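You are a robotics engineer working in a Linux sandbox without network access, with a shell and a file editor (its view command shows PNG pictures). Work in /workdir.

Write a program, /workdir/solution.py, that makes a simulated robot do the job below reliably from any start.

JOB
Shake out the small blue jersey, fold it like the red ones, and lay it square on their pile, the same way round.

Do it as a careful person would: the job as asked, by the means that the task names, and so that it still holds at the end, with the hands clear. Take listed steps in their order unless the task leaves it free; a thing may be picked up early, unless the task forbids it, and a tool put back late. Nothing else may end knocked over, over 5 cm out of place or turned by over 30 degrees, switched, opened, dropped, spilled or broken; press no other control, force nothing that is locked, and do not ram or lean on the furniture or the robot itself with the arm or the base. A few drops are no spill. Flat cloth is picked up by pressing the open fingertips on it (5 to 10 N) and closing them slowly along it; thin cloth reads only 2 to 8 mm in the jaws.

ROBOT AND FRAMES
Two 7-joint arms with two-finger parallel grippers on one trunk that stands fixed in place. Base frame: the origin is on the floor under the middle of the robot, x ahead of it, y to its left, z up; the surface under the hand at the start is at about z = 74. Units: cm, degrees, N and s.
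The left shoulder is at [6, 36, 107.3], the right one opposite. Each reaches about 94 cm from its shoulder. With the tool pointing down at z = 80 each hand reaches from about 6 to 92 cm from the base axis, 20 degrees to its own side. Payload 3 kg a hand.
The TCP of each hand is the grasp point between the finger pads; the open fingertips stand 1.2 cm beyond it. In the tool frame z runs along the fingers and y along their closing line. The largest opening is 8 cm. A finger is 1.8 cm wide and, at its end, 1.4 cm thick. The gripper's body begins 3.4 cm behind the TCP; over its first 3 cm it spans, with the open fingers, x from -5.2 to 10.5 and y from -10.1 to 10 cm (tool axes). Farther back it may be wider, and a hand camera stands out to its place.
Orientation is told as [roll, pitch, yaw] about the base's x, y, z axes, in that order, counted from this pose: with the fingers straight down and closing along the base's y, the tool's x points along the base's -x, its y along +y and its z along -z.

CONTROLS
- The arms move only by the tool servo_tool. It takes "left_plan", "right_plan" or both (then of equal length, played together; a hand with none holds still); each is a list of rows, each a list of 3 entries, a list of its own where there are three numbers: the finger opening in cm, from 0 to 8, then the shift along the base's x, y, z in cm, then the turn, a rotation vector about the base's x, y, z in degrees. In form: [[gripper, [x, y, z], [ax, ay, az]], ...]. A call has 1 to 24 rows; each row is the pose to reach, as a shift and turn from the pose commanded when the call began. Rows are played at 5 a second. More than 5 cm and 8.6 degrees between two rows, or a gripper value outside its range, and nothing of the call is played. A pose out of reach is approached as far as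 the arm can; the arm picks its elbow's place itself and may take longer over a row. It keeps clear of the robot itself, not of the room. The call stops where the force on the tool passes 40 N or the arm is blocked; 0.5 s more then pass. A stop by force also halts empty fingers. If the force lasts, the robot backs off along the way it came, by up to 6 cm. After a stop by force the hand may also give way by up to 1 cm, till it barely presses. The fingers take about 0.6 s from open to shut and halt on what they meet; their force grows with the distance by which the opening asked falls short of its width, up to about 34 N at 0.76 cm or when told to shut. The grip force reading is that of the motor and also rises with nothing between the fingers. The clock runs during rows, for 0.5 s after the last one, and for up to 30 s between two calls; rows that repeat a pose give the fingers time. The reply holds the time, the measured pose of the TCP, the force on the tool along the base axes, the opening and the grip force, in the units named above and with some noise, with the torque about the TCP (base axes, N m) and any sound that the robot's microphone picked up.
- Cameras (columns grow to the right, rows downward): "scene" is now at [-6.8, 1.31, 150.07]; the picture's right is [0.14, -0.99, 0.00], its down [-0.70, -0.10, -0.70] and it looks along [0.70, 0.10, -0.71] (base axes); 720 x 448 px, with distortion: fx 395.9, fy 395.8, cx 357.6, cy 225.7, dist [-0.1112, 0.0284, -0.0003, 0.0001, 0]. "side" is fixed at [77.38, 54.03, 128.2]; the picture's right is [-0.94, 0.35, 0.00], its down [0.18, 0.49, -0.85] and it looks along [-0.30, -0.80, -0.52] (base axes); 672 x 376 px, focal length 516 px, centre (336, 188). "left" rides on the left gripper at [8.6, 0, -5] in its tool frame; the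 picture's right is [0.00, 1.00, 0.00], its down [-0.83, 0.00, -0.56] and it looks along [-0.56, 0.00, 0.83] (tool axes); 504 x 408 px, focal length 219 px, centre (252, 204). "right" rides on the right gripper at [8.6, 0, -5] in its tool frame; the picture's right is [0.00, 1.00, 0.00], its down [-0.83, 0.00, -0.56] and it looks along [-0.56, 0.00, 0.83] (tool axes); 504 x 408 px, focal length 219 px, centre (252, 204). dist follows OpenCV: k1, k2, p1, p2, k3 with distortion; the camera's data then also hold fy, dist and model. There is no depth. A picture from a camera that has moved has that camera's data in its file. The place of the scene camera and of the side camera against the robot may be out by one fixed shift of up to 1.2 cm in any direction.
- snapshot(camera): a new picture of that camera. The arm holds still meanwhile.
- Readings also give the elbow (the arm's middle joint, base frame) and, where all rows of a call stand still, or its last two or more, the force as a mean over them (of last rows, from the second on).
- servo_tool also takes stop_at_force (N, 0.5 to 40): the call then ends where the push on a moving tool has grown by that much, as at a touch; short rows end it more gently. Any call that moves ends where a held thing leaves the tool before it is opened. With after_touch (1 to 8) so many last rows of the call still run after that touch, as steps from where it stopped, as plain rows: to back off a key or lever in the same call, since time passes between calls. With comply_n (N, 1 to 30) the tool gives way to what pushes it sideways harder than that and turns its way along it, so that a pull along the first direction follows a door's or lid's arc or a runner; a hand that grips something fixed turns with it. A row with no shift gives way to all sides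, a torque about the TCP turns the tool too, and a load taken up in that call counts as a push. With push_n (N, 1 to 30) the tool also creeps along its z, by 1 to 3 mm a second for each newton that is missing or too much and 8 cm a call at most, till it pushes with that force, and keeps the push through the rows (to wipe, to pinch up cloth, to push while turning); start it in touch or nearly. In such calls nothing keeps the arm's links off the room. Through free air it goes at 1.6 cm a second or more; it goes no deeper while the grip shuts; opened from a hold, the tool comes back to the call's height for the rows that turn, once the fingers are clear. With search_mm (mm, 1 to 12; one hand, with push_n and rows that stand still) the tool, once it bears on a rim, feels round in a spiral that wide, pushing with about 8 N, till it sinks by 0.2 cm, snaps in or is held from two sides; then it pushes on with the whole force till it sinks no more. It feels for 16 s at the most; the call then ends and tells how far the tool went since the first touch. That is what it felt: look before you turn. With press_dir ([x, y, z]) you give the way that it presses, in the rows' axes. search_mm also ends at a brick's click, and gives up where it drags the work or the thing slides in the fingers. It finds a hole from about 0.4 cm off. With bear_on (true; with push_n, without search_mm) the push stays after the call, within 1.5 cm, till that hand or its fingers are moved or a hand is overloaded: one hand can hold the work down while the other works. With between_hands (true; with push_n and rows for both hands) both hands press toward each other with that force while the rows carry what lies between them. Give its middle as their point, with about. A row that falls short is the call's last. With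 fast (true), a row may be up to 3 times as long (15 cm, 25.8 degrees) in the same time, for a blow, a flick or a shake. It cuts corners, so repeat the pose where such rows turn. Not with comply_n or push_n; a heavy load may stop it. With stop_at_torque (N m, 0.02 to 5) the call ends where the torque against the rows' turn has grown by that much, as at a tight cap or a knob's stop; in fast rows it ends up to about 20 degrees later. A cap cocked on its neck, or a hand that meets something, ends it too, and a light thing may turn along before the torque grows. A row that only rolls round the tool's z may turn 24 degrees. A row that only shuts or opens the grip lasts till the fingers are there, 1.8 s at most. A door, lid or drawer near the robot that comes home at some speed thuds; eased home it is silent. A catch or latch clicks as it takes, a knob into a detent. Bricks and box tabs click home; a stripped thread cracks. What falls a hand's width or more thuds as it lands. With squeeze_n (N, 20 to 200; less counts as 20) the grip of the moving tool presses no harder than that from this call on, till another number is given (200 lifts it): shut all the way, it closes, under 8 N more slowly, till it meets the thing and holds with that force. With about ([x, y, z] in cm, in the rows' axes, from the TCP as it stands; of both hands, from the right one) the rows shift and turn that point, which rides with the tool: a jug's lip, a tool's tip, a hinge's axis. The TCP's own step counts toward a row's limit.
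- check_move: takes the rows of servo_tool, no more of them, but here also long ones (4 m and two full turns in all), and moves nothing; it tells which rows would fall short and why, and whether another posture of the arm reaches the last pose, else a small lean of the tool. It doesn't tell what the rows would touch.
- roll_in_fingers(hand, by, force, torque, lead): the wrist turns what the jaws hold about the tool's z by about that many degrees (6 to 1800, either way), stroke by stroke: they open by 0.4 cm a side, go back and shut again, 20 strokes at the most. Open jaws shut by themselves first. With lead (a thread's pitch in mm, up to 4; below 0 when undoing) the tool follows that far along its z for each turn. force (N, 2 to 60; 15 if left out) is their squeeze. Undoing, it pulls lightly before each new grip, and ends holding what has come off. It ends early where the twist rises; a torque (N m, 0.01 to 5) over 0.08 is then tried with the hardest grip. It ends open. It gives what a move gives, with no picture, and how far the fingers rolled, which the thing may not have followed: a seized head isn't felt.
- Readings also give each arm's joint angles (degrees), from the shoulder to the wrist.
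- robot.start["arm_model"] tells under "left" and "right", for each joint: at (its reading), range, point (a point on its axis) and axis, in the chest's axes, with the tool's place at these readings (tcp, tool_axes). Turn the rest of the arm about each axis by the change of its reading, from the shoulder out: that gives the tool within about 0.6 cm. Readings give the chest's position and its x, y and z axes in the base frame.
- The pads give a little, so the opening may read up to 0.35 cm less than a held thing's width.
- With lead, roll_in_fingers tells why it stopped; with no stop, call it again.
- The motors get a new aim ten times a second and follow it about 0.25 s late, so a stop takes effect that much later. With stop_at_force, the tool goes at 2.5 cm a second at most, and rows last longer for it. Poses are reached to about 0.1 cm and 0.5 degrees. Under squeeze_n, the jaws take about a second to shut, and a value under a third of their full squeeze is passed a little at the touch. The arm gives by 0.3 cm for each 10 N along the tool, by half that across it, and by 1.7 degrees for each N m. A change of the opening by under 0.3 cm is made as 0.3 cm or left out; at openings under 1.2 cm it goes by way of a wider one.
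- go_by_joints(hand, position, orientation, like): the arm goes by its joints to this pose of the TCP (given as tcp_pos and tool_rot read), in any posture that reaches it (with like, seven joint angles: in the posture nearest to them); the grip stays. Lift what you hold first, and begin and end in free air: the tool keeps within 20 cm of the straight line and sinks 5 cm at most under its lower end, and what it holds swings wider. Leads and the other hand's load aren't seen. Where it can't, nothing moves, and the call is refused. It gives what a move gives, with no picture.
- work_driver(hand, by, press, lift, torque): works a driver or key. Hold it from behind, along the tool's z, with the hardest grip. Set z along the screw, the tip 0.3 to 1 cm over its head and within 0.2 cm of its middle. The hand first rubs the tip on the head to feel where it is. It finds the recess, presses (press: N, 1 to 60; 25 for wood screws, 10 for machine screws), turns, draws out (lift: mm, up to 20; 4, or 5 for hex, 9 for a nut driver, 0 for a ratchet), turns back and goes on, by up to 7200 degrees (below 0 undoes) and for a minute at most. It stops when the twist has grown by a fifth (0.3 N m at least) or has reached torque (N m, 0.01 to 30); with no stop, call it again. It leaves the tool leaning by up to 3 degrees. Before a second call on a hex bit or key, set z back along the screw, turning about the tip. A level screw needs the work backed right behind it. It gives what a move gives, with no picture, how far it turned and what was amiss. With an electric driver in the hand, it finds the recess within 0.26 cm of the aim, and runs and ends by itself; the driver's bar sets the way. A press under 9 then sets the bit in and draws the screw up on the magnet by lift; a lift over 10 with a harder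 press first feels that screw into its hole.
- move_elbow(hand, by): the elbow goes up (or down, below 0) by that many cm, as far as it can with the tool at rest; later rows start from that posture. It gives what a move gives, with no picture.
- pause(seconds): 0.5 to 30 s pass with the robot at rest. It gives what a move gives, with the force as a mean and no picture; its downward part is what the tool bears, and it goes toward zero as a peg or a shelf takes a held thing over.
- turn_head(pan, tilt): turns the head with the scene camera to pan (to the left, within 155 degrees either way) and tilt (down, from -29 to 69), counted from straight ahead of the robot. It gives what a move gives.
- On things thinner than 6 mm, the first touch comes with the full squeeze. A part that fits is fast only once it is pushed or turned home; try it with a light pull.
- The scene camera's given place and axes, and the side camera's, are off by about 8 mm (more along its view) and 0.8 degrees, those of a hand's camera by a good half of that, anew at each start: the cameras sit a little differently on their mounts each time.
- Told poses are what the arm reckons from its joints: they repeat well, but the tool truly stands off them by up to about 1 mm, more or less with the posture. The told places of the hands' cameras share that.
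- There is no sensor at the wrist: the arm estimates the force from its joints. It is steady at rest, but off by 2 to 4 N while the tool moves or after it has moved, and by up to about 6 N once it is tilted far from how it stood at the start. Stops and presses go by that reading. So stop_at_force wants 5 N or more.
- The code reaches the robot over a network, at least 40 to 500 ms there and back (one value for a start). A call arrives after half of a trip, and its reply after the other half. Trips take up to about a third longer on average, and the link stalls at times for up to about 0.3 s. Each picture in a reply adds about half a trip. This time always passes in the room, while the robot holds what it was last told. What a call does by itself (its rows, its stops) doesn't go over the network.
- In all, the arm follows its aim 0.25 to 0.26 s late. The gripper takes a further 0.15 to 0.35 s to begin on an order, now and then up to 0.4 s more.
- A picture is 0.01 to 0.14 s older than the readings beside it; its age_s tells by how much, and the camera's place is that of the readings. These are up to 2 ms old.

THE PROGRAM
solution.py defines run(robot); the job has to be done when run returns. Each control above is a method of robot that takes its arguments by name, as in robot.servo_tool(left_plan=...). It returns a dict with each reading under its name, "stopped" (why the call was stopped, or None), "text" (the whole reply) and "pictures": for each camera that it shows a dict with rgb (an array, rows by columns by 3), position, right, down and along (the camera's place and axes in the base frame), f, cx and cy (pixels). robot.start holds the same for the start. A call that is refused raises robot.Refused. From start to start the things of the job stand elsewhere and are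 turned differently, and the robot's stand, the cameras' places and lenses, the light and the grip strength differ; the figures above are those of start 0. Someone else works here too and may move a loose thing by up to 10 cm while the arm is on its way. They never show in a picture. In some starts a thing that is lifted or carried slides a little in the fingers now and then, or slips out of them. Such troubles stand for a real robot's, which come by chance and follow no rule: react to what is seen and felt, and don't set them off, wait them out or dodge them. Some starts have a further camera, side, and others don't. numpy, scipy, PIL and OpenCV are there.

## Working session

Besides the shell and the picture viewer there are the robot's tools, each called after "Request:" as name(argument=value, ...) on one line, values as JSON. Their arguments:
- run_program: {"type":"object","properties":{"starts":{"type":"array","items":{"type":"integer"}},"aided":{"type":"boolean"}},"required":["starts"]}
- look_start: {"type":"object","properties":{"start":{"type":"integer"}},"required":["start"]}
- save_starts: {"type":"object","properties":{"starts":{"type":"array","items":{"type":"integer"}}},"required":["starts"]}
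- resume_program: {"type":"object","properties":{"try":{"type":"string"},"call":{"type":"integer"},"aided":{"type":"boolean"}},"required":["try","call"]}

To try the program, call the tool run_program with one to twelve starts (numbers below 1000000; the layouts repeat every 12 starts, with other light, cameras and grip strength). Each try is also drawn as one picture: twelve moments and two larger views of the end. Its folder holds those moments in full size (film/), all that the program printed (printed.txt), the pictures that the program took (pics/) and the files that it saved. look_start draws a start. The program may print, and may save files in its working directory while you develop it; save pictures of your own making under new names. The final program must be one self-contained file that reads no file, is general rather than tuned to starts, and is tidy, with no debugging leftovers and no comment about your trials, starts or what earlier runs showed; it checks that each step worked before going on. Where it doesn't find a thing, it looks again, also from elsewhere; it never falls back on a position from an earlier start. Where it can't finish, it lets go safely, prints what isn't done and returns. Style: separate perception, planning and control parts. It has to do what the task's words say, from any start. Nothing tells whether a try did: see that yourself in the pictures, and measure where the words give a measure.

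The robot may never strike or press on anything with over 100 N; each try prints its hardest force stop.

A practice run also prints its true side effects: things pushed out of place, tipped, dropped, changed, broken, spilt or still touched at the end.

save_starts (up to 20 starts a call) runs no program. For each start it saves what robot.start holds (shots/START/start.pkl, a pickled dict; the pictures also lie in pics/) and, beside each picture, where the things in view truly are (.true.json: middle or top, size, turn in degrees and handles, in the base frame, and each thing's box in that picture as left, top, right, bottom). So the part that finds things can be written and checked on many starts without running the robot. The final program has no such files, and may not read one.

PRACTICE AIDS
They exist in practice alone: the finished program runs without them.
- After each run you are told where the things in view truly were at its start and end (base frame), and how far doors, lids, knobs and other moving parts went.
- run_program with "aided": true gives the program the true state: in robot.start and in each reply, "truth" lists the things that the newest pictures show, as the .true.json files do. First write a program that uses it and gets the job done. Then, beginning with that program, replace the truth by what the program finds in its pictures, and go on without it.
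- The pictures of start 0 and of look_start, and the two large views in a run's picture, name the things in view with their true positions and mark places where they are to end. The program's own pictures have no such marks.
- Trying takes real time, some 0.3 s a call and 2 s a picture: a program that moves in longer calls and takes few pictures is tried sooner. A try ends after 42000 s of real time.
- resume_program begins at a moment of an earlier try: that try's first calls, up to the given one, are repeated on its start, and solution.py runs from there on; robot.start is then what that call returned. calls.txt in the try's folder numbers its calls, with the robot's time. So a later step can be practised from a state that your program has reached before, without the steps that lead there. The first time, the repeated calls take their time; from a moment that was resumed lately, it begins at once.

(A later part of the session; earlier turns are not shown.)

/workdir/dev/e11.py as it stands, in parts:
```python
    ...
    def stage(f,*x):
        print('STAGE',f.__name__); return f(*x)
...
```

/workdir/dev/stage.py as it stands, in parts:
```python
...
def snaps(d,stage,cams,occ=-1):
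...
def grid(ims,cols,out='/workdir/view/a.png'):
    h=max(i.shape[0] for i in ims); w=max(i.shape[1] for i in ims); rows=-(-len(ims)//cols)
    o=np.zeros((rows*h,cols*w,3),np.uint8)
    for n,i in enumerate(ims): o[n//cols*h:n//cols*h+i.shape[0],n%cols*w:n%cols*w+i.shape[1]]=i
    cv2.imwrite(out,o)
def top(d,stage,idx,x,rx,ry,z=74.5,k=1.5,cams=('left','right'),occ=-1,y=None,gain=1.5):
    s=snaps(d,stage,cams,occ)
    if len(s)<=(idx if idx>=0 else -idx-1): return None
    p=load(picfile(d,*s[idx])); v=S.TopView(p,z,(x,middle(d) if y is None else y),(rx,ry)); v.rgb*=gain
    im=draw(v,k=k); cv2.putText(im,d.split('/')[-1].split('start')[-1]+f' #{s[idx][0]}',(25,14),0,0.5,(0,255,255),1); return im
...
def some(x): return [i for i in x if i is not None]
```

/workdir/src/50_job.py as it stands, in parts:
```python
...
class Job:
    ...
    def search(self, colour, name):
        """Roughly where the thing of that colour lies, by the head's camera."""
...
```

```bash
cd /workdir; for k in $(seq 12 23); do echo "=== $k"; grep -vE "^  #|^      " keep/014/$k/log.txt | cut -c1-330; done | head -330
```

```text
=== 12
12 {'cuff': 'across', 'tuck': (27.5,), 'tuck_first': True, 'way': 'purse', 'lift': 3, 'gap': 4, 'tr_in': 1.0, 'tr_w': 3.5, 'tr_h': 7.0, 'tr_tilt': 0, 'tr_drift': 0, 'purse': [(1.6, 4.5, 8, 0), (0.8, 5.5, 12, 1.8), (2.2, 4.5, 5, 1.5)], 'col_u': 2.3, 'col_w': 3.5, 'over': 0.0, 'squeeze': 25}
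STAGE survey
survey Box(centre=array([ 67.4, -41. ]), size=array([17.6, 17.4]), yaw=0.0) 78.60000000000007 28.000000000000227 3.532852421077507 38.0
STAGE take_cuffs
first right End(tip=array([61.1,  3.9]), inward=array([ 1., -0.])) 1.3
trail 54 8.474896555203618 End(tip=array([ 55.3, -16. ]), inward=array([ 0.2, -1. ]))
trail 40 23.05721521432253 End(tip=array([56.5, -1.4]), inward=array([-0.6, -0.8]))
trail 54 21.625644207761344 End(tip=array([55. , 21.9]), inward=array([-0.1,  1. ]))
STAGE shake_out
STAGE lay_flat
hem {'left': array([59.3, 21. ]), 'right': array([61.2, -3. ])} 24.109195859671807
STAGE see_flat
flat Body(collar=array([43.7,  2.7]), down=array([1. , 0.1]), length=np.float64(34.30624956568075)) [-0.2 -0.8] {'left': End(tip=array([38.4, 24. ]), inward=array([ 0.9, -0.4])), 'right': End(tip=array([ 38. , -17.6]), inward=array([0.8, 0.6]))} print 0.0 area 1031.0800000000002 [[20.5, 19.0, 17.6, 16.2, 14.1, 13.7, 13.9, 13.7, 
STAGE tuck_sides
tucked [[24.3, 22.2, 19.8, 16.8, 13.9, 10.3, 9.1, 7.9, 7.6, 7.9, 7.6], [-18.5, -17.5, -16.1, -14.2, -11.2, -9.8, -8.7, -8.4, -8.1, -8.6, -7.0]]
STAGE fold_sleeves
fold left 8 10.788507948938438 8.185000000000121 [10.3, 11.6, 11.0, 9.8, 9.1, 9.3, 10.7, 11.0, 10.7, 11.4, 10.1]
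fold left 12.68631430808897 8.374096407288373 8.185000000000121 [9.1, 9.8, 8.4, 8.2, 8.6, 9.1, 9.1, 9.1, 10.4, 11.2, 9.7]
fold right 8 13.080664457613848 7.995903592711869 [-10.9, -13.1, -13.1, -11.8, -9.8, -8.9, -8.5, -8.1, -7.6, -8.0, -6.4]
fold right 16 7.99300763918224 7.995903592711869 [-7.5, -8.1, -8.2, -7.5, -7.8, -8.4, -8.3, -8.1, -7.6, -0.0, -0.0]
STAGE trim_sides
strip sleeves Body(collar=array([44.2,  2.7]), down=array([1. , 0.1]), length=np.float64(33.905487962433135)) [[9.5, 10.0, 8.4, 8.4, 8.9, 9.3, 9.2, 9.3, 10.4, 11.2, 9.1], [-8.3, -8.9, -8.0, -7.6, -8.0, -8.6, -8.5, -8.3, -8.0, -8.4, -6.8]]
widest right 19.0 8.946839105586726
widest left 30.0 10.858768721212883
strip trimmed Body(collar=array([44.2,  2.7]), down=array([1. , 0.1]), length=np.float64(34.100974659111245)) [[9.5, 10.0, 8.5, 8.5, 8.7, 9.1, 9.0, 9.0, 9.6, 9.2, 8.1], [-8.3, -9.0, -8.0, -7.6, -8.0, -8.5, -8.4, -8.1, -7.6, -8.1, -6.3]]
STAGE fold_in_half
back 6.0
REPINCH ['left']
REPINCH ['left']
packet Box(centre=array([64. ,  8.2]), size=array([16.8, 20.3]), yaw=20.854440689086914) fill 0.8889160169216942 print 67.20000000000002
STAGE fetch_pile
dock [ 60.5 -20.1] Box(centre=array([ 59.6, -19.7]), size=array([17.8, 17.4]), yaw=4.085616588592529) None
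packet Box(centre=array([63.9,  8.1]), size=array([17. , 20.4]), yaw=20.854463577270508) fill 0.8880638288268734 print 67.36000000000001
STAGE lift_onto_pile
SETBACK the right hand cannot reach [73.  5. 75.]
STAGE result
packet Box(centre=array([63.9,  7.6]), size=array([15. , 17.9]), yaw=21.250499725341797) fill 0.8869220918877709 print 52.20000000000001
STAGE return_pile
packet Box(centre=array([63.8,  8.3]), size=array([14.4, 17.4]), yaw=20.725555419921875) fill 0.8889476859514438 print 49.28000000000001
home Box(centre=array([ 67.4, -40.9]), size=array([17.6, 17.4]), yaw=0.0)
=== 13
13 {'cuff': 'across', 'tuck': (30.5,), 'tuck_first': True, 'way': 'purse', 'lift': 3, 'gap': 4, 'tr_in': 1.0, 'tr_w': 3.5, 'tr_h': 7.0, 'tr_tilt': 0, 'tr_drift': 0, 'purse': [(0.8, 5.5, 12, 1.8), (1.6, 4.5, 8, 0), (2.2, 4.5, 5, 1.5)], 'col_u': 2.3, 'col_w': 3.5, 'over': 0.0}
STAGE survey
survey Box(centre=array([ 62.3, -35.7]), size=array([17.9, 17.7]), yaw=0.8184505105018616) 78.40000000000006 23.400000000000162 8.785491853969006 38.0
STAGE take_cuffs
first right End(tip=array([56.8, 15.2]), inward=array([ 0.9, -0.4])) 1.3
trail 54 19.230102471543457 End(tip=array([55.1,  0. ]), inward=array([-0., -1.]))
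STAGE shake_out
STAGE lay_flat
hem {'left': array([45.9, 27.4]), 'right': array([ 47.2, -13.2])} 40.627514182721264
SETBACK the hem does not lie straight
STAGE take_cuffs
first left End(tip=array([35.3, 42.5]), inward=array([ 0.3, -1. ])) 2.5
trail 54 32.25236449689336 End(tip=array([47.2, 16.5]), inward=array([0.2, 1. ]))
STAGE shake_out
STAGE lay_flat
hem {'left': array([69., 21.]), 'right': array([69.7, -3.7])} 24.669660600413295
STAGE see_flat
flat Body(collar=array([43.3,  7.4]), down=array([1., 0.]), length=np.float64(34.91664323614594)) [-0.8 -0. ] {'left': End(tip=array([38.9, 32.4]), inward=array([ 0.6, -0.8])), 'right': End(tip=array([ 39. , -13.6]), inward=array([0.8, 0.6]))} print 0.0 area 1071.88 [[20.9, 19.2, 17.7, 16.3, 14.4, 14.0, 14.1, 14.0, 13.5, 13.0, 1
STAGE tuck_sides
tucked [[22.5, 20.4, 18.2, 16.3, 14.0, 11.7, 11.0, 9.8, 8.5, 8.2, 8.1], [-19.8, -19.1, -18.2, -16.9, -15.2, -12.0, -10.9, -10.0, -8.1, -7.4, -6.5]]
STAGE fold_sleeves
fold left 8 11.908090336187644 8.34227364169498 [8.9, 11.3, 12.0, 11.9, 9.8, 8.7, 8.9, 8.7, 8.3, 8.3, 7.9]
fold left 14.418470050086796 8.439084788484486 8.34227364169498 [8.1, 8.9, 8.7, 7.8, 8.0, 8.3, 8.6, 8.3, 8.3, 8.2, 7.7]
fold right 8 12.58414457695125 8.245462494905475 [-10.1, -12.9, -12.8, -11.5, -10.6, -10.2, -10.0, -9.2, -7.9, -6.8, -5.5]
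fold right 15.809627747682395 7.912087493427451 8.245462494905475 [-8.0, -8.0, -7.8, -7.9, -7.9, -7.9, -7.9, -7.7, -0.0, -0.0, -0.0]
STAGE trim_sides
strip sleeves Body(collar=array([43.6,  7.4]), down=array([1., 0.]), length=np.float64(34.969666693307474)) [[8.9, 9.6, 8.3, 8.0, 8.3, 8.5, 8.6, 8.4, 8.3, 8.2, 7.5], [-8.3, -8.3, -8.4, -8.3, -8.4, -8.5, -8.5, -8.2, -7.9, -7.4, -6.5]]
widest right 21.0 8.444099732602396
widest left 19.0 8.63868987317013
STAGE fold_in_half
back 8.0
REPINCH ['left']
REPINCH ['left']
REPINCH ['left']
Traceback (most recent call last):
  File "solution.py", line 999, in run
    packet=j.see_packet(stage(j.fold_in_half,points)); a.snapshot(cam)
  File "solution.py", line 976, in stage
    print('STAGE',f.__name__); return f(*x)
  File "solution.py", line 811, in fold_in_half
    self.arms.pinch(spots, TABLE_Z + 2.0)
    ~~~~~~~~~~~~~~~^^^^^^^^^^^^^^^^^^^^^^
  File "solution.py", line 525, in pinch
    raise Setback("the fingers close on nothing")
<run_path>.Setback: the fingers close on nothing

=== 14
14 {'cuff': 'along', 'tuck': (29,), 'tuck_first': False, 'way': 'purse', 'lift': 3, 'gap': 4, 'tr_in': 1.0, 'tr_w': 3.5, 'tr_h': 7.0, 'tr_tilt': 0, 'tr_drift': 0, 'purse': [(2.2, 4.5, 5, 1.5), (0.8, 5.5, 14, 0), (1.6, 4.5, 8, 0)], 'col_u': 2.3, 'col_w': 3.5, 'over': 0.0}
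STAGE survey
survey Box(centre=array([ 67.7, -50.8]), size=array([18. , 17.8]), yaw=0.79571133852005) 78.40000000000006 28.600000000000236 0.0 38.0
STAGE take_cuffs
first right End(tip=array([57.7, -1.2]), inward=array([ 0.9, -0.3])) 1.3
trail 54 17.19369308873157 End(tip=array([ 53.8, -10.8]), inward=array([-0.2, -1. ]))
STAGE shake_out
STAGE lay_flat
hem {'left': array([60.3,  7.2]), 'right': array([ 58.9, -17.7])} 24.95438744816201
STAGE see_flat
flat Body(collar=array([43.1, -0.9]), down=array([1., 0.]), length=np.float64(35.3274892361036)) [-0.9 -0.8] {'left': End(tip=array([38. , 21.9]), inward=array([ 0.8, -0.6])), 'right': End(tip=array([ 39.3, -20.7]), inward=array([0.7, 0.7]))} print 0.0 area 1070.6800000000003 [[19.5, 18.6, 16.8, 15.6, 13.9, 13.9, 14.1, 14.0, 13.
STAGE fold_sleeves
fold left 10 9.972438319391967 8.388087959400229 [9.9, 10.1, 10.1, 9.6, 9.8, 10.6, 11.3, 11.9, 12.7, 12.8, 12.2]
fold left 12.851830647985128 8.472541841105782 8.388087959400229 [9.1, 8.9, 8.5, 8.3, 8.6, 9.2, 9.9, 10.5, 11.3, 11.6, 11.8]
fold right 10 11.11083259465799 8.303634077694676 [-10.7, -11.1, -10.9, -11.2, -11.4, -11.8, -11.9, -12.3, -12.7, -12.8, -11.8]
fold right 15.052957330533967 8.938005676636315 8.303634077694676 [-8.5, -8.7, -8.9, -9.0, -9.2, -9.6, -9.9, -10.3, -10.7, -11.2, -11.6]
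fold right 16 8.338047085321842 8.303634077694676 [-8.1, -8.3, -8.3, -8.6, -8.8, -9.2, -9.7, -9.9, -10.3, -11.0, -11.4]
strip before Body(collar=array([43.3, -0.9]), down=array([1., 0.]), length=np.float64(35.26304546134541)) [[9.4, 9.6, 9.3, 9.5, 10.1, 10.6, 11.2, 11.5, 11.9, 12.7, 12.3], [-8.2, -8.4, -8.7, -8.9, -9.2, -9.6, -10.0, -10.5, -10.9, -11.3, -12.2]]
STAGE tuck_sides
STAGE trim_sides
strip sleeves Body(collar=array([43.5, -0.9]), down=array([1., 0.]), length=np.float64(35.02102484041483)) [[9.6, 9.8, 9.5, 9.5, 9.9, 10.0, 9.8, 9.4, 8.3, 8.1, 7.8], [-8.2, -8.6, -8.7, -8.9, -9.4, -9.6, -9.8, -10.1, -9.7, -9.7, -9.7]]
widest right 24.0 10.463766325611315
widest left 19.0 9.607693276529702
strip trimmed Body(collar=array([43.6, -0.9]), down=array([1., 0.]), length=np.float64(34.87985089680177)) [[9.4, 9.6, 9.3, 9.3, 9.9, 10.0, 10.0, 9.8, 8.5, 8.3, 8.1], [-8.2, -8.6, -9.1, -9.5, -9.7, -10.2, -10.4, -10.7, -10.9, -12.1, -12.8]]
STAGE fold_in_half
back 3.5
packet Box(centre=array([67.6, -1.3]), size=array([18. , 22.8]), yaw=0.0) fill 0.8924544951550216 print 80.80000000000001
STAGE fetch_pile
dock [ 60.5 -31.1] Box(centre=array([ 59.3, -30.6]), size=array([18.1, 17.7]), yaw=7.594645023345947) None
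packet Box(centre=array([67.5, -1.3]), size=array([18.2, 22.8]), yaw=0.0) fill 0.8867792835864368 print 80.56000000000002
STAGE lift_onto_pile
PURSE (2.2, 4.5, 5, 1.5) [np.float64(0.0), np.float64(0.0)]
STAGE result
packet Box(centre=array([ 59.1, -30.5]), size=array([19.1, 21.6]), yaw=6.340185165405273) fill 0.9024986922390387 print 95.40000000000002
STAGE return_pile
packet Box(centre=array([ 67.9, -49.8]), size=array([18.9, 21.7]), yaw=4.969760894775391) fill 0.9081713363202844 print 90.56000000000002
home Box(centre=array([ 67.8, -50.8]), size=array([18. , 17.8]), yaw=0.7957115769386292)
=== 15
15 {'cuff': 'along', 'tuck': (30.5,), 'tuck_first': True, 'way': 'slide', 'lift': 0, 'gap': 11, 'tr_in': 0.6, 'tr_w': 4.5, 'tr_h': 5, 'tr_tilt': 12, 'tr_drift': 0, 'purse': [(1.5, 4.5, 8, 0)], 'col_u': 2.3, 'col_w': 3.5, 'over': 0.5}
STAGE survey
survey Box(centre=array([ 67.2, -40.8]), size=array([18. , 17.6]), yaw=0.8069327473640442) 77.80000000000005 28.20000000000023 3.6836823308413074 38.0
STAGE take_cuffs
first right End(tip=array([60.6,  0.3]), inward=array([ 1. , -0.2])) 1.3
trail 54 14.723152535739082 End(tip=array([56.2, -9.6]), inward=array([-0.3, -0.9]))
STAGE shake_out
STAGE lay_flat
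hem {'left': array([58.4,  9.5]), 'right': array([ 59.3, -14.7])} 24.21543052719279
STAGE see_flat
flat Body(collar=array([46.3,  2.4]), down=array([1., 0.]), length=np.float64(34.812671739897496)) [ 1.8 -2. ] {'left': End(tip=array([39.6, 25.1]), inward=array([ 0.7, -0.7])), 'right': End(tip=array([ 41.5, -17.5]), inward=array([0.8, 0.6]))} print 0.0 area 1040.0400000000002 [[18.4, 17.5, 16.4, 15.1, 13.4, 13.5, 13.7, 13.6, 1
STAGE tuck_sides
tucked [[19.0, 17.9, 16.8, 15.1, 13.0, 11.8, 11.1, 10.0, 8.7, 8.4, 8.1], [-17.2, -16.5, -16.0, -14.3, -11.6, -10.5, -9.5, -8.6, -7.9, -7.4, -6.5]]
STAGE fold_sleeves
fold left 10 10.518667601472192 8.319859077697991 [9.0, 10.9, 10.6, 10.1, 9.5, 9.8, 10.7, 10.4, 9.5, 8.0, 7.1]
fold left 13.957855342793561 9.01928098123307 8.319859077697991 [8.8, 9.5, 9.0, 8.3, 8.1, 8.6, 8.9, 9.8, 9.3, 8.0, 7.1]
fold left 15.216814769156702 8.119649009089597 8.319859077697991 [8.6, 8.9, 8.2, 7.7, 7.5, 7.8, 8.5, 8.6, 8.7, 7.6, 7.3]
fold right 10 9.513186963546284 8.520069146306385 [-8.6, -9.3, -9.4, -10.1, -10.6, -10.9, -10.9, -10.2, -9.1, -8.0, -0.0]
fold right 11.787612071031818 9.313268747514401 8.520069146306385 [-8.2, -8.7, -9.2, -9.5, -10.0, -10.1, -10.1, -10.0, -9.1, -0.0, -0.0]
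fold right 13.215371353206248 8.710654602145167 8.520069146306385 [-7.8, -8.1, -8.6, -8.9, -9.4, -9.7, -9.7, -9.8, -8.3, -0.0, -0.0]
STAGE trim_sides
strip sleeves Body(collar=array([47. ,  2.4]), down=array([1., 0.]), length=np.float64(34.13086987470765)) [[9.3, 9.2, 8.5, 8.4, 8.1, 8.1, 8.2, 8.5, 8.4, 8.1, 7.8], [-8.4, -8.4, -8.9, -9.2, -9.7, -9.8, -9.9, -10.0, -9.0, -7.7, -6.6]]
widest right 24.0 9.730840631067508
widest left 23.0 8.701668205695906
STAGE fold_in_half
back 0.0
packet Box(centre=array([73. ,  3.1]), size=array([16.8, 19.8]), yaw=0.0) fill 0.9174670907049589 print 85.20000000000002
STAGE fetch_pile
dock [44.7  3.1] Box(centre=array([45.5,  3.3]), size=array([17.9, 17.5]), yaw=-1.4878692626953125) 5.084957957267761
packet Box(centre=array([73.,  3.]), size=array([16.8, 19.8]), yaw=0.0) fill 0.913754096412981 print 85.60000000000002
STAGE draw_onto_pile
STAGE result
packet Box(centre=array([43.5,  3.2]), size=array([16.8, 20.6]), yaw=0.0) fill 0.9415936086154373 print 87.44000000000001
STAGE return_pile
packet Box(centre=array([ 64.9, -40.9]), size=array([17.1, 20.8]), yaw=4.085610866546631) fill 0.9246526182079741 print 86.08000000000001
home Box(centre=array([ 67.2, -40.8]), size=array([17.8, 17.7]), yaw=0.9240490198135376)
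=== 16
16 {'cuff': 'across', 'tuck': (26,), 'tuck_first': False, 'way': 'slide', 'lift': 0, 'gap': 11, 'tr_in': 0.6, 'tr_w': 4.5, 'tr_h': 6.5, 'tr_tilt': 12, 'tr_drift': 1.5, 'purse': [(1.5, 4.5, 8, 0)], 'col_u': 2.3, 'col_w': 3.5, 'over': 0.5, 'squeeze': 25}
STAGE survey
survey Box(centre=array([ 72.3, -41. ]), size=array([17.6, 17.6]), yaw=0.0) 78.80000000000007 33.400000000000304 3.49389169928196 38.400000000000304
STAGE take_cuffs
first right End(tip=array([64.6, -1.5]), inward=array([ 1. , -0.1])) 1.3
trail 54 16.195493521696235 End(tip=array([55.2, -8.3]), inward=array([ 0., -1.]))
STAGE shake_out
STAGE lay_flat
hem {'left': array([60.9, 10.4]), 'right': array([ 58.4, -14.1])} 24.617913149426453
STAGE see_flat
flat Body(collar=array([46.1,  2.8]), down=array([1., 0.]), length=np.float64(35.845821792140825)) [-0.1 -0.5] {'left': End(tip=array([42.3, 26. ]), inward=array([ 0.7, -0.8])), 'right': End(tip=array([ 41.2, -19.4]), inward=array([0.8, 0.6]))} print 0.0 area 1099.3200000000002 [[19.3, 18.5, 17.5, 16.5, 14.6, 14.0, 14.0, 14.0, 1
STAGE fold_sleeves
fold left 8 10.874132489108082 8.286000000000124 [8.8, 11.0, 11.0, 9.8, 9.5, 10.1, 10.7, 11.3, 11.7, 12.5, 11.6]
fold left 12.658638480394323 7.874178680629013 8.286000000000124 [7.2, 8.4, 8.0, 7.6, 7.7, 8.1, 8.9, 9.5, 10.1, 10.5, 11.0]
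fold right 8 12.538270478492251 8.697821319371235 [-9.2, -11.0, -12.6, -12.6, -11.7, -10.1, -10.7, -11.3, -11.5, -11.5, -11.4]
fold right 14.91280848641783 8.53944191600975 8.697821319371235 [-7.2, -8.2, -8.6, -8.6, -8.7, -9.1, -9.3, -9.7, -10.3, -10.1, -0.0]
strip before Body(collar=array([46.1,  2.8]), down=array([1., 0.]), length=np.float64(35.651395097632474)) [[8.5, 9.1, 8.5, 8.0, 8.2, 8.8, 9.4, 10.0, 10.6, 10.9, 11.7], [-8.3, -8.9, -9.7, -9.0, -9.2, -9.6, -10.0, -10.8, -11.6, -12.1, -12.3]]
STAGE tuck_sides
STAGE trim_sides
strip sleeves Body(collar=array([46.2,  2.8]), down=array([1., 0.]), length=np.float64(35.40694863930537)) [[8.3, 9.1, 8.5, 8.0, 8.2, 8.8, 9.2, 9.2, 9.6, 10.5, 11.9], [-8.5, -9.3, -10.1, -9.2, -9.2, -9.4, -9.8, -9.2, -8.8, -10.7, -11.7]]
widest right 32.0 11.08023863764194
widest left 33.0 12.513848744945447
strip trimmed Body(collar=array([46.3,  2.8]), down=array([1., 0.]), length=np.float64(35.701856473149)) [[8.3, 9.1, 8.5, 8.1, 8.4, 8.8, 9.2, 9.4, 9.4, 8.5, 7.3], [-8.5, -9.3, -10.1, -9.2, -9.2, -9.4, -9.8, -9.8, -9.6, -9.7, -9.1]]
STAGE fold_in_half
back 0.0
packet Box(centre=array([74.2,  2.7]), size=array([17.8, 20.2]), yaw=0.0) fill 0.924013067302967 print 83.00000000000001
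STAGE fetch_pile
dock [45.4  2.7] Box(centre=array([46.,  3.]), size=array([17.8, 17.4]), yaw=-1.5275192260742188) 4.610649108886719
packet Box(centre=array([74.2,  2.7]), size=array([18., 20.]), yaw=0.0) fill 0.9213013052098371 print 86.24000000000002
STAGE draw_onto_pile
STAGE result
packet Box(centre=array([45.4,  2.8]), size=array([18.1, 20.5]), yaw=-2.5447845458984375) fill 0.9270869566243549 print 83.00000000000001
STAGE return_pile
packet Box(centre=array([ 73.3, -41.6]), size=array([18.2, 20.4]), yaw=0.0) fill 0.9239783491787921 print 80.52000000000001
home Box(centre=array([ 72.4, -41. ]), size=array([17.8, 17.6]), yaw=0.0)
=== 17
17 {'cuff': 'across', 'tuck': (21, 33), 'tuck_first': True, 'way': 'purse', 'lift': 3, 'gap': 4, 'tr_in': 1.0, 'tr_w': 3.5, 'tr_h': 7.0, 'tr_tilt': 0, 'tr_drift': 0, 'purse': [(0.8, 5.5, 14, 0), (2.2, 4.5, 5, 1.5), (1.6, 4.5, 8, 0)], 'col_u': 2.3, 'col_w': 3.5, 'over': 0.0}
STAGE survey
survey Box(centre=array([ 72.4, -50.2]), size=array([18. , 17.7]), yaw=0.7440620064735413) 78.20000000000006 33.400000000000304 0.0 38.400000000000304
STAGE take_cuffs
first right End(tip=array([69.9, -7.2]), inward=array([ 0.9, -0.4])) 1.3
trail 54 19.059101832160163 End(tip=array([55.2, -8.9]), inward=array([-0.5, -0.8]))
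STAGE shake_out
STAGE lay_flat
hem {'left': array([60.3,  8.7]), 'right': array([ 59. , -15.8])} 24.470090416670242
STAGE see_flat
flat Body(collar=array([46.1,  0.6]), down=array([ 1. , -0.1]), length=np.float64(34.84625857202617)) [-1.7  0.7] {'left': End(tip=array([39.6, 19.2]), inward=array([ 0.8, -0.6])), 'right': End(tip=array([ 42.2, -16.5]), inward=array([1. , 0.1]))} print 0.0 area 1034.5600000000002 [[15.8, 15.2, 15.0, 14.3, 13.5, 13.9, 14.3, 14.0
STAGE tuck_sides
tucked [[16.8, 15.6, 13.5, 11.5, 10.1, 8.4, 8.3, 8.4, 8.3, 9.8, 9.3], [-18.9, -18.7, -17.5, -15.3, -11.4, -7.2, -6.6, -6.6, -8.0, -8.9, -8.7]]
STAGE tuck_sides
REPINCH ['left']
tucked [[16.8, 15.6, 13.7, 12.1, 11.1, 11.1, 11.5, 11.6, 11.4, 10.9, 10.9], [-18.9, -18.7, -17.5, -15.5, -13.0, -8.2, -7.2, -6.9, -7.8, -8.7, -9.1]]
STAGE fold_sleeves
fold left 8 11.140607714918755 8.334635419840756 [9.6, 11.2, 11.2, 10.9, 10.7, 11.2, 12.4, 12.6, 12.1, 11.7, 11.5]
fold left 13.050750131140397 8.622020769005127 8.334635419840756 [8.2, 8.9, 8.7, 8.3, 8.7, 9.4, 10.0, 10.8, 11.3, 11.5, 11.3]
fold right 8 11.319627753643358 8.047250070676386 [-8.8, -11.7, -11.3, -11.0, -9.8, -10.0, -10.6, -11.1, -11.3, -11.7, -11.0]
fold right 13.89027982934055 6.6592468522459685 8.047250070676386 [-6.6, -6.7, -6.5, -6.7, -6.9, -7.0, -7.2, -8.5, -9.1, -9.7, -10.0]
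STAGE trim_sides
strip sleeves Body(collar=array([47.7,  0.5]), down=array([ 1. , -0.1]), length=np.float64(34.537121792136894)) [[9.2, 9.1, 8.9, 8.7, 9.2, 10.0, 10.6, 11.4, 11.7, 11.6, 11.6], [-6.7, -6.7, -6.8, -7.0, -7.2, -7.8, -8.7, -9.3, -9.9, -11.0, -10.2]]
widest right 29.0 12.066312103724439
widest left 27.0 10.652225118361812
strip trimmed Body(collar=array([48. ,  0.5]), down=array([ 1. , -0.1]), length=np.float64(34.32119019044101)) [[9.3, 9.2, 9.0, 8.8, 9.6, 10.1, 10.5, 10.8, 10.7, 11.8, 11.9], [-6.8, -6.8, -7.0, -7.2, -7.7, -8.1, -8.4, -8.3, -7.4, -7.4, -8.5]]
STAGE fold_in_half
back 8.0
REPINCH ['left']
packet Box(centre=array([66. ,  2.2]), size=array([16.6, 22.6]), yaw=0.0) fill 0.889112936997836 print 73.08000000000001
STAGE fetch_pile
dock [ 60.5 -27.5] Box(centre=array([ 59.1, -26.4]), size=array([18. , 17.6]), yaw=7.594643592834473) None
packet Box(centre=array([66.1,  2.2]), size=array([16.6, 22.4]), yaw=0.0) fill 0.8963696115081501 print 72.40000000000002
STAGE lift_onto_pile
REPINCH ['right']
PURSE (0.8, 5.5, 14, 0) [np.float64(1.0), np.float64(0.832)]
packet Box(centre=array([66.3,  1.2]), size=array([16.9, 22.5]), yaw=-3.7640380859375) fill 0.9035380487951103 print 80.80000000000001
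PURSE (2.2, 4.5, 5, 1.5) [np.float64(0.144), np.float64(0.0)]
STAGE result
packet Box(centre=array([ 59.3, -26.6]), size=array([17.1, 22.9]), yaw=6.709841728210449) fill 0.8787298119105404 print 85.44000000000001
STAGE return_pile
packet Box(centre=array([ 73. , -49.6]), size=array([17. , 22.3]), yaw=2.1211037635803223) fill 0.8910634789532472 print 83.28000000000002
home Box(centre=array([ 72.4, -50.2]), size=array([18. , 17.7]), yaw=0.9391769766807556)
=== 18
18 {'cuff': 'across', 'tuck': (29,), 'tuck_first': False, 'way': 'purse', 'lift': 3, 'gap': 4, 'tr_in': 1.0, 'tr_w': 3.5, 'tr_h': 7.0, 'tr_tilt': 0, 'tr_drift': 0, 'purse': [(1.6, 4.5, 8, 0), (0.8, 5.5, 14, 0), (0.8, 5.5, 12, 1.8)], 'col_u': 2.3, 'col_w': 3.5, 'over': 0.0}
STAGE survey
survey Box(centre=array([ 66.6, -35.5]), size=array([17.6, 17.5]), yaw=0.7161628603935242) 78.40000000000006 27.40000000000022 8.99162864382641 38.0
STAGE take_cuffs
first right End(tip=array([65.3,  9.2]), inward=array([ 0.8, -0.6])) 1.3
trail 54 11.542040645901732 End(tip=array([55.4, -7.5]), inward=array([-0.5, -0.8]))
trail 40 19.783439754353964 End(tip=array([53.3,  0.8]), inward=array([-0.1, -1. ]))
trail 54 9.696136032247026 End(tip=array([50.8, 39.3]), inward=array([-0.1,  1. ]))
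trail 40 28.560923045533674 End(tip=array([52. , 20.4]), inward=array([-0.1,  1. ]))
STAGE shake_out
SETBACK stopped in row 15 (left hand): the held thing left the tool; the commanded pose is now the measured one
STAGE take_cuffs
first right End(tip=array([53.5,  0.5]), inward=array([ 0.4, -0.9])) 2.5
trail 54 25.769403567122687 End(tip=array([55.7,  6.8]), inward=array([-0., -1.]))
STAGE shake_out
STAGE lay_flat
hem {'left': array([59.9, 25.3]), 'right': array([61. ,  1.2])} 24.090828151665406
REPINCH ['right']
STAGE see_flat
flat Body(collar=array([44.3,  6.6]), down=array([1. , 0.1]), length=np.float64(33.969672600530714)) [-1.7 -0.9] {'left': End(tip=array([41. , 24.1]), inward=array([ 0.9, -0.3])), 'right': End(tip=array([38.3, -6.3]), inward=array([0.9, 0.4]))} print 85.80000000000001 area 1002.0800000000002 [[18.6, 18.8, 18.2, 16.1, 14.0, 13.7,
STAGE fold_sleeves
fold left 8 10.212412863332647 8.227756154178929 [9.8, 10.3, 10.3, 10.1, 10.2, 10.7, 11.5, 12.2, 13.1, 12.9, 0.0]
fold left 11.572382076476693 8.423754977207064 8.227756154178929 [8.8, 8.7, 8.5, 8.2, 8.5, 9.2, 9.7, 10.4, 11.1, 11.5, 2.1]
fold right 8 10.757876926971544 8.031757331150793 [-8.7, -9.8, -10.7, -11.2, -11.7, -12.6, -13.5, -13.4, -12.8, -11.5, -0.0]
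fold right 12.907015272477352 8.131394919978348 8.031757331150793 [-7.5, -7.8, -8.1, -8.4, -9.1, -10.0, -10.7, -11.6, -0.0, -0.0, -0.0]
strip before Body(collar=array([44.8,  6.7]), down=array([1. , 0.1]), length=np.float64(32.662083039639654)) [[7.8, 8.2, 8.7, 8.7, 9.3, 9.9, 10.5, 11.2, 12.5, 11.5, 7.2], [-7.5, -7.8, -8.2, -8.4, -9.8, -10.5, -11.2, -12.3, -12.7, -11.6, -5.5]]
STAGE tuck_sides
STAGE trim_sides
strip sleeves Body(collar=array([44.8,  6.7]), down=array([1. , 0.1]), length=np.float64(33.600113960776355)) [[7.7, 8.3, 8.7, 8.5, 8.8, 8.9, 8.4, 8.1, 7.7, 8.5, 7.0], [-7.4, -7.7, -8.2, -8.5, -9.7, -9.8, -9.8, -9.3, -8.9, -7.2, -6.1]]
widest right 19.0 9.977582843055174
widest left 19.0 8.64549964721169
STAGE fold_in_half
back 8.5
REPINCH ['right']
packet Box(centre=array([61.9,  7.8]), size=array([16.5, 19.7]), yaw=3.9909281730651855) fill 0.8745312107064456 print 0.0
STAGE fetch_pile
dock [ 60.5 -20.3] Box(centre=array([ 59.7, -19.4]), size=array([17.8, 17.4]), yaw=7.214260578155518) None
packet Box(centre=array([61.9,  7.7]), size=array([16.5, 19.7]), yaw=3.814089059829712) fill 0.8732538907250244 print 0.0
STAGE lift_onto_pile
PURSE (1.6, 4.5, 8, 0) [np.float64(0.152), np.float64(0.0)]
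STAGE result
packet Box(centre=array([ 60.4, -19.5]), size=array([16.6, 21. ]), yaw=5.527560234069824) fill 0.8579036104882337 print 0.0
STAGE return_pile
packet Box(centre=array([ 67.4, -34.7]), size=array([16.6, 21. ]), yaw=1.5481927394866943) fill 0.8582414011774377 print 0.0
home Box(centre=array([ 66.5, -35.5]), size=array([17.7, 17.5]), yaw=0.8184508085250854)
=== 19
19 {'cuff': 'across', 'tuck': (29,), 'tuck_first': True, 'way': 'slide', 'lift': 0, 'gap': 4, 'tr_in': 0.8, 'tr_w': 3.5, 'tr_h': 5, 'tr_tilt': 0, 'tr_drift': 0, 'purse': [(1.5, 4.5, 8, 0)], 'col_u': 2.3, 'col_w': 3.5, 'over': 1.5, 'squeeze': 25}
STAGE survey
survey Box(centre=array([ 68.2, -40.5]), size=array([18. , 17.7]), yaw=0.725226879119873) 79.00000000000007 28.600000000000236 4.020070872358481 38.0
STAGE take_cuffs
first right End(tip=array([65.3, 11.4]), inward=array([ 0.8, -0.6])) 1.3
trail 54 18.639064307575705 End(tip=array([56.4, -5.3]), inward=array([-0.1, -1. ]))
STAGE shake_out
STAGE lay_flat
hem {'left': array([59.1, 11.1]), 'right': array([ 58.2, -13.3])} 24.476156235603124
STAGE see_flat
flat Body(collar=array([46.5,  3. ]), down=array([1., 0.]), length=np.float64(35.39251311900831)) [ 1.4 -0.1] {'left': End(tip=array([40.3, 27.9]), inward=array([ 0.7, -0.7])), 'right': End(tip=array([ 40.8, -17. ]), inward=array([0.8, 0.6]))} print 0.0 area 1126.7600000000002 [[19.6, 18.5, 17.3, 16.0, 14.1, 14.3, 14.4, 14.3, 13
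STAGE tuck_sides
tucked [[21.8, 18.7, 17.3, 15.4, 13.1, 11.5, 10.8, 9.7, 8.3, 8.4, 8.3], [-18.4, -17.7, -16.7, -15.6, -13.5, -11.2, -10.6, -9.7, -7.9, -7.2, -6.5]]
STAGE fold_sleeves
fold left 8 12.149134060484652 8.356471786371841 [8.4, 11.1, 12.3, 12.2, 10.1, 8.7, 8.6, 8.1, 7.9, 8.0, 7.8]
fold left 14.82679209340306 8.269939445094748 8.356471786371841 [7.4, 8.9, 8.5, 7.4, 7.7, 8.3, 8.6, 8.3, 7.9, 8.0, 7.8]
fold right 8 12.607323550640677 8.443004127648935 [-8.4, -12.1, -12.7, -12.4, -10.7, -10.3, -10.2, -9.5, -7.7, -6.6, -5.7]
fold right 15.495774961385136 8.037124256219077 8.443004127648935 [-7.2, -8.7, -8.3, -7.4, -7.5, -7.2, -7.2, -7.3, -7.3, -0.0, -0.0]
STAGE trim_sides
strip sleeves Body(collar=array([47.2,  3. ]), down=array([1., 0.]), length=np.float64(34.76244197893405)) [[9.0, 9.3, 8.0, 7.8, 8.3, 8.6, 8.8, 8.5, 8.2, 8.4, 8.1], [-9.5, -9.5, -8.4, -7.9, -8.1, -8.2, -7.8, -8.3, -8.2, -7.0, -6.1]]
widest right 25.0 8.232321669181601
widest left 20.0 8.878264679982752
STAGE fold_in_half
back 0.0
REPINCH ['left']
packet Box(centre=array([73.6,  3.7]), size=array([16.2, 19.8]), yaw=0.0) fill 0.9147318006735368 print 70.20000000000002
STAGE fetch_pile
dock [52.5  3.7] Box(centre=array([54.1,  4.4]), size=array([18. , 17.6]), yaw=-1.6846923828125) 5.018493235111237
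packet Box(centre=array([73.6,  3.6]), size=array([16.4, 19.8]), yaw=0.0) fill 0.9106016913079776 print 70.00000000000001
STAGE draw_onto_pile
STAGE result
packet Box(centre=array([53.7,  4.4]), size=array([16.9, 20.7]), yaw=-1.6365509033203125) fill 0.9336143507241162 print 92.08000000000001
STAGE return_pile
packet Box(centre=array([ 68.4, -39.9]), size=array([16.8, 21. ]), yaw=0.0) fill 0.9314355946476546 print 85.12000000000002
home Box(centre=array([ 68.2, -40.4]), size=array([17.9, 17.7]), yaw=0.7639011740684509)
=== 20
20 {'cuff': 'across', 'tuck': (27.5,), 'tuck_first': True, 'way': 'slide', 'lift': 0, 'gap': 11, 'tr_in': 0.6, 'tr_w': 4.5, 'tr_h': 8, 'tr_tilt': 12, 'tr_drift': 1.5, 'purse': [(1.5, 4.5, 8, 0)], 'col_u': 2.3, 'col_w': 3.5, 'over': 0.5}
STAGE survey
survey Box(centre=array([ 67.4, -50.4]), size=array([17.8, 17.4]), yaw=0.0) 79.20000000000007 27.800000000000225 0.0 38.0
STAGE take_cuffs
```

```bash
cd /workdir; for k in 20 21 22 23; do echo "=== $k"; grep -vE "^  #|^      |^STAGE|'cuff'" keep/014/$k/log.txt | cut -c1-260; done
```

```text
=== 20
survey Box(centre=array([ 67.4, -50.4]), size=array([17.8, 17.4]), yaw=0.0) 79.20000000000007 27.800000000000225 0.0 38.0
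first right End(tip=array([63.2, -3.9]), inward=array([ 1. , -0.2])) 1.3
trail 54 15.549693120710575 End(tip=array([ 57.1, -12.5]), inward=array([-0.3, -1. ]))
hem {'left': array([59.8,  7.8]), 'right': array([ 60.3, -17.1])} 24.840236009346153
REPINCH ['left']
flat Body(collar=array([47.,  0.]), down=array([1., 0.]), length=np.float64(35.34050815466465)) [-2.7  0.4] {'left': End(tip=array([39.8, 23.4]), inward=array([ 0.9, -0.4])), 'right': End(tip=array([ 40. , -19.2]), inward=array([0.8, 0.6]))} print 0.0 area 111
tucked [[22.9, 21.3, 19.4, 17.6, 15.5, 10.6, 9.4, 8.9, 8.5, 8.0, 7.6], [-17.9, -16.7, -16.4, -14.8, -11.5, -9.8, -8.6, -7.3, -6.9, -6.6, -6.2]]
fold left 8 12.887882844892115 8.185000000000121 [9.8, 12.1, 13.7, 11.8, 10.8, 9.7, 9.5, 9.2, 8.8, 8.3, 7.5]
fold left 16 8.883262595713589 8.185000000000121 [9.0, 9.9, 9.1, 8.4, 8.6, 9.1, 9.3, 9.2, 8.8, 8.1, 0.0]
fold right 8 11.318897989380181 7.486737404286654 [-10.0, -12.1, -11.5, -10.4, -9.4, -8.7, -8.3, -7.0, -6.8, -6.1, -5.5]
fold right 14.897889053168349 6.923051095388024 7.486737404286654 [-7.6, -8.3, -7.1, -6.2, -6.6, -7.1, -7.1, -7.0, -6.8, -6.1, -0.0]
strip sleeves Body(collar=array([47.3,  0. ]), down=array([1., 0.]), length=np.float64(35.094182820942926)) [[9.7, 10.2, 8.8, 8.5, 8.7, 9.2, 9.4, 9.1, 8.7, 8.0, 7.6], [-8.1, -8.2, -7.2, -6.7, -7.3, -7.8, -7.8, -7.9, -7.5, -6.8, -6.4]]
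widest right 23.0 8.670888906932564
widest left 19.0 8.60665572707277
back 0.0
REPINCH ['left']
packet Box(centre=array([75.2,  1.3]), size=array([18. , 18.2]), yaw=2.2025973796844482) fill 0.9349979568861438 print 89.08000000000001
dock [46.3  0.2] Box(centre=array([46.,  1.]), size=array([17.9, 17.4]), yaw=0.8184547424316406) 4.02826452255249
packet Box(centre=array([75.1,  1.3]), size=array([18.1, 18.2]), yaw=2.290618896484375) fill 0.93335686382883 print 89.56000000000002
packet Box(centre=array([45.3,  0.9]), size=array([18.2, 19. ]), yaw=0.0) fill 0.9335680075666148 print 92.96000000000002
packet Box(centre=array([ 67.7, -50.3]), size=array([18.4, 19. ]), yaw=0.0) fill 0.9241102802167585 print 89.68000000000002
home Box(centre=array([ 67.5, -50.4]), size=array([17.8, 17.6]), yaw=0.0)
=== 21
survey Box(centre=array([ 63.3, -35.7]), size=array([18. , 17.6]), yaw=0.0) 79.60000000000008 23.400000000000162 8.791972048377055 38.0
first right End(tip=array([62.7, 10.2]), inward=array([ 0.8, -0.6])) 1.3
trail 54 16.675662253742434 End(tip=array([55.6, -2.5]), inward=array([ 0.1, -1. ]))
hem {'left': array([58.2, 15. ]), 'right': array([ 59.9, -10.3])} 25.323341750185985
flat Body(collar=array([42.8,  8. ]), down=array([1., 0.]), length=np.float64(36.21514321090239)) [ 1.7 -1.2] {'left': End(tip=array([38.8, 35. ]), inward=array([ 0.6, -0.8])), 'right': End(tip=array([ 38. , -14.2]), inward=array([0.7, 0.7]))} print 0.0 area 1
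tucked [[27.0, 21.9, 19.6, 17.8, 15.7, 11.0, 9.6, 8.5, 8.1, 7.6, 7.3], [-20.7, -19.1, -17.0, -15.0, -12.9, -11.6, -10.8, -9.9, -8.8, -8.4, -7.9]]
fold left 10 11.32890330992267 8.286000000000122 [9.0, 10.8, 11.7, 10.7, 9.6, 8.7, 8.9, 8.4, 8.4, 7.9, 7.5]
fold left 15.477225957860586 8.523549557638443 8.286000000000122 [8.2, 9.0, 8.7, 8.3, 8.4, 8.6, 8.9, 8.4, 8.4, 7.9, 7.5]
fold right 10 11.786285153716516 8.048450442361801 [-11.2, -12.2, -11.9, -11.1, -10.4, -10.5, -10.5, -9.8, -8.4, -7.5, -0.0]
fold right 16 7.6733233591368535 8.048450442361801 [-7.8, -7.8, -7.7, -7.5, -7.8, -7.9, -7.7, -0.0, -0.0, -0.0, -0.0]
strip sleeves Body(collar=array([43.2,  8. ]), down=array([1., 0.]), length=np.float64(36.0474515894978)) [[9.1, 9.1, 8.8, 8.8, 8.9, 9.1, 9.0, 8.5, 8.1, 7.4, 7.3], [-8.5, -8.5, -8.4, -8.4, -8.5, -8.8, -9.0, -9.3, -9.1, -8.4, -7.9]]
widest right 25.0 9.484094562096562
widest left 19.0 9.034167895682907
back 8.5
packet Box(centre=array([62.3,  8.5]), size=array([17.7, 19.8]), yaw=-1.0050811767578125) fill 0.9203745017806944 print 89.76000000000002
dock [ 60.5 -19.7] Box(centre=array([ 60., -19.]), size=array([17.9, 17.6]), yaw=3.7152886390686035) None
packet Box(centre=array([62.2,  8.6]), size=array([17.8, 19.8]), yaw=0.0) fill 0.9204744732111027 print 91.32000000000002
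PURSE (0.8, 5.5, 12, 1.8) [np.float64(0.1), np.float64(0.0)]
packet Box(centre=array([ 60.6, -20.9]), size=array([17.1, 21.5]), yaw=4.398721694946289) fill 0.8430682098352958 print 94.80000000000001
packet Box(centre=array([ 64. , -37.5]), size=array([17. , 21.6]), yaw=0.0) fill 0.8483941568780375 print 92.92000000000002
home Box(centre=array([ 63.3, -35.7]), size=array([18. , 17.6]), yaw=0.0)
=== 22
survey Box(centre=array([ 67.1, -40.2]), size=array([17.7, 17.5]), yaw=0.744054913520813) 78.20000000000006 28.000000000000227 4.3352334735016385 38.0
first right End(tip=array([59.6, -3.2]), inward=array([0.8, 0.5])) 1.3
trail 40 4.041047996460904 End(tip=array([ 55.2, -19.6]), inward=array([-0.3, -0.9]))
trail 27 18.51614899418538 End(tip=array([53.8, -5.1]), inward=array([ 0.1, -1. ]))
trail 54 33.46595290155705 End(tip=array([49.5, 10.9]), inward=array([0.2, 1. ]))
hem {'left': array([67.6, 15.7]), 'right': array([68.4, -8.4])} 24.163246884473462
flat Body(collar=array([47.2,  6.2]), down=array([ 1., -0.]), length=np.float64(34.25226883945294)) [-1.7  0.3] {'left': End(tip=array([41.3, 26.6]), inward=array([ 0.8, -0.5])), 'right': End(tip=array([ 39.1, -14. ]), inward=array([0.9, 0.4]))} print 78.48000
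tucked [[18.3, 17.1, 15.8, 14.3, 10.7, 9.3, 9.1, 9.1, 10.1, 11.6, 9.9], [-18.1, -15.4, -15.0, -13.9, -10.6, -9.6, -9.6, -9.9, -9.7, -9.6, -8.5]]
REPINCH ['left']
tucked [[18.3, 17.1, 16.0, 14.7, 12.5, 11.0, 11.8, 12.1, 11.7, 11.0, 10.6], [-18.1, -15.4, -15.2, -14.1, -11.0, -10.6, -11.0, -11.1, -11.2, -11.2, -10.9]]
fold left 10 10.656305227061901 8.247153371302131 [8.3, 10.5, 11.2, 10.1, 9.8, 10.9, 11.8, 11.7, 11.5, 11.0, 10.6]
fold left 14.336473340367586 8.866593900513363 8.247153371302131 [7.9, 8.9, 9.2, 8.8, 8.9, 9.3, 10.6, 11.1, 11.3, 11.2, 11.1]
fold left 15.451466292947805 8.04485690499289 8.247153371302131 [7.5, 7.9, 8.0, 8.4, 9.1, 9.1, 9.8, 10.5, 10.9, 11.2, 11.3]
fold right 10 11.177665806358792 8.449449837611372 [-9.1, -11.2, -11.6, -10.5, -9.6, -10.0, -10.8, -10.5, -10.4, -10.2, -0.0]
fold right 14.910788743745357 8.013715173083675 8.449449837611372 [-8.5, -8.8, -8.0, -7.9, -7.6, -8.0, -8.3, -0.0, -0.0, -0.0, -0.0]
strip sleeves Body(collar=array([48.3,  6.1]), down=array([ 1., -0.]), length=np.float64(34.14416202284487)) [[7.9, 8.2, 8.6, 8.6, 9.2, 9.4, 9.3, 9.3, 10.2, 10.8, 11.1], [-9.4, -9.1, -8.9, -8.8, -8.7, -10.2, -11.1, -11.0, -11.0, -10.7, -9.6]]
widest right 21.0 10.926796628242087
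widest left 32.0 11.217492288119654
strip trimmed Body(collar=array([48.6,  6.1]), down=array([ 1., -0.]), length=np.float64(34.13431618101056)) [[7.8, 8.0, 8.3, 8.4, 9.2, 9.2, 9.2, 9.0, 8.8, 8.7, 8.4], [-9.6, -9.3, -9.3, -9.2, -9.1, -9.7, -9.7, -10.4, -10.6, -10.5, -9.8]]
back 0.0
packet Box(centre=array([74. ,  3.9]), size=array([16. , 19.9]), yaw=-6.952964782714844) fill 0.9406473444658052 print 0.0
dock [53.3  6.5] Box(centre=array([54.5,  7.2]), size=array([17.8, 17.5]), yaw=-8.686363220214844) 4.455602169036865
packet Box(centre=array([74. ,  3.9]), size=array([16.1, 19.9]), yaw=-7.125030517578125) fill 0.9392972904289526 print 0.0
REPINCH ['left']
packet Box(centre=array([54.4,  7.8]), size=array([17.4, 20.6]), yaw=-2.290618896484375) fill 0.943860378113194 print 0.0
packet Box(centre=array([ 67.8, -38.4]), size=array([17.5, 20.6]), yaw=2.0454154014587402) fill 0.9417670669877084 print 0.0
home Box(centre=array([ 67.2, -40.2]), size=array([17.8, 17.6]), yaw=0.0)
=== 23
survey Box(centre=array([ 72.4, -50.7]), size=array([17.8, 17.6]), yaw=0.0) 77.80000000000005 33.400000000000304 0.0 38.400000000000304
first right End(tip=array([69.5, -0.6]), inward=array([ 0.9, -0.3])) 1.3
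trail 54 18.656547525976087 End(tip=array([59. , -9.3]), inward=array([-0.3, -0.9]))
hem {'left': array([60.5,  7.9]), 'right': array([ 58.5, -16.3])} 24.264383993386872
flat Body(collar=array([46.9, -0.7]), down=array([1., 0.]), length=np.float64(34.8942593545573)) [-2.3 -2.4] {'left': End(tip=array([40.8, 24. ]), inward=array([ 0.8, -0.6])), 'right': End(tip=array([ 42.1, -22.7]), inward=array([0.7, 0.7]))} print 0.0 area 10
tucked [[23.1, 21.0, 18.6, 16.2, 13.2, 9.6, 8.3, 7.1, 7.5, 10.1, 8.9], [-19.9, -18.4, -16.4, -14.6, -12.2, -10.2, -8.9, -8.1, -7.7, -9.3, -8.5]]
fold left 8 11.602654933796941 8.286000000000124 [10.8, 12.6, 11.8, 10.8, 10.2, 10.3, 10.1, 10.1, 10.5, 12.5, 10.5]
fold left 13.969978880834272 8.291178831899975 8.286000000000124 [8.6, 9.0, 8.2, 8.2, 8.8, 9.1, 9.3, 8.9, 9.9, 12.1, 10.7]
fold right 8 12.990425838790973 8.280821168100273 [-11.0, -12.6, -13.0, -12.6, -10.4, -10.5, -10.3, -9.3, -8.1, -7.3, -7.6]
fold right 16 7.822599357587513 8.280821168100273 [-8.4, -8.4, -7.8, -7.8, -8.0, -8.1, -8.1, -7.9, -7.7, -6.9, -0.0]
strip sleeves Body(collar=array([47.1, -0.7]), down=array([1., 0.]), length=np.float64(34.20015860883283)) [[8.5, 8.7, 7.9, 8.1, 8.4, 8.4, 8.8, 8.4, 8.6, 9.3, 8.7], [-8.5, -8.7, -7.9, -7.9, -8.2, -8.2, -8.2, -8.4, -7.8, -7.9, -7.5]]
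widest right 24.0 8.519731361596413
widest left 31.0 10.033710247277583
back 0.0
REPINCH ['left']
packet Box(centre=array([73.1,  0.4]), size=array([15.4, 18.9]), yaw=3.8140649795532227) fill 0.9186163208735387 print 54.84000000000001
dock [52.5 -1. ] Box(centre=array([52.1, -0.4]), size=array([18. , 17.5]), yaw=3.1798288822174072) 4.547349691390991
packet Box(centre=array([73.1,  0.4]), size=array([15.4, 19. ]), yaw=5.389311790466309) fill 0.9147069972620124 print 56.32000000000001
packet Box(centre=array([52.1, -0.5]), size=array([18.2, 19.9]), yaw=1.1691383123397827) fill 0.9538090094176869 print 88.96000000000002
packet Box(centre=array([ 73.5, -50.9]), size=array([18.1, 19.9]), yaw=1.1457672119140625) fill 0.9522308042150276 print 83.52000000000001
home Box(centre=array([ 72.4, -50.8]), size=array([17.9, 17.6]), yaw=0.7848126888275146)
```

```bash
cd /workdir; cat > /tmp/s.py <<'E'
exec(open('/workdir/dev/stage.py').read())
ims=[]
for k in range(12,24):
    d=f'/workdir/keep/014/{k}'
    s=snaps(d,'return_pile',('right',))
    if not s: continue
    home=[l for l in open(d+'/log.txt') if l.startswith('home')]
    if not home: continue
    c=[float(x) for x in re.search(r'array\(\[(.*?)\]',home[0])[1].split(',')]
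    ims.append(top(d,'return_pile',-1,c[0],14,14,z=80,k=2.6,y=c[1],cams=('right',),gain=1.8))
grid(some(ims),4)
E
python3 /tmp/s.py
```

```text
(no output)
```

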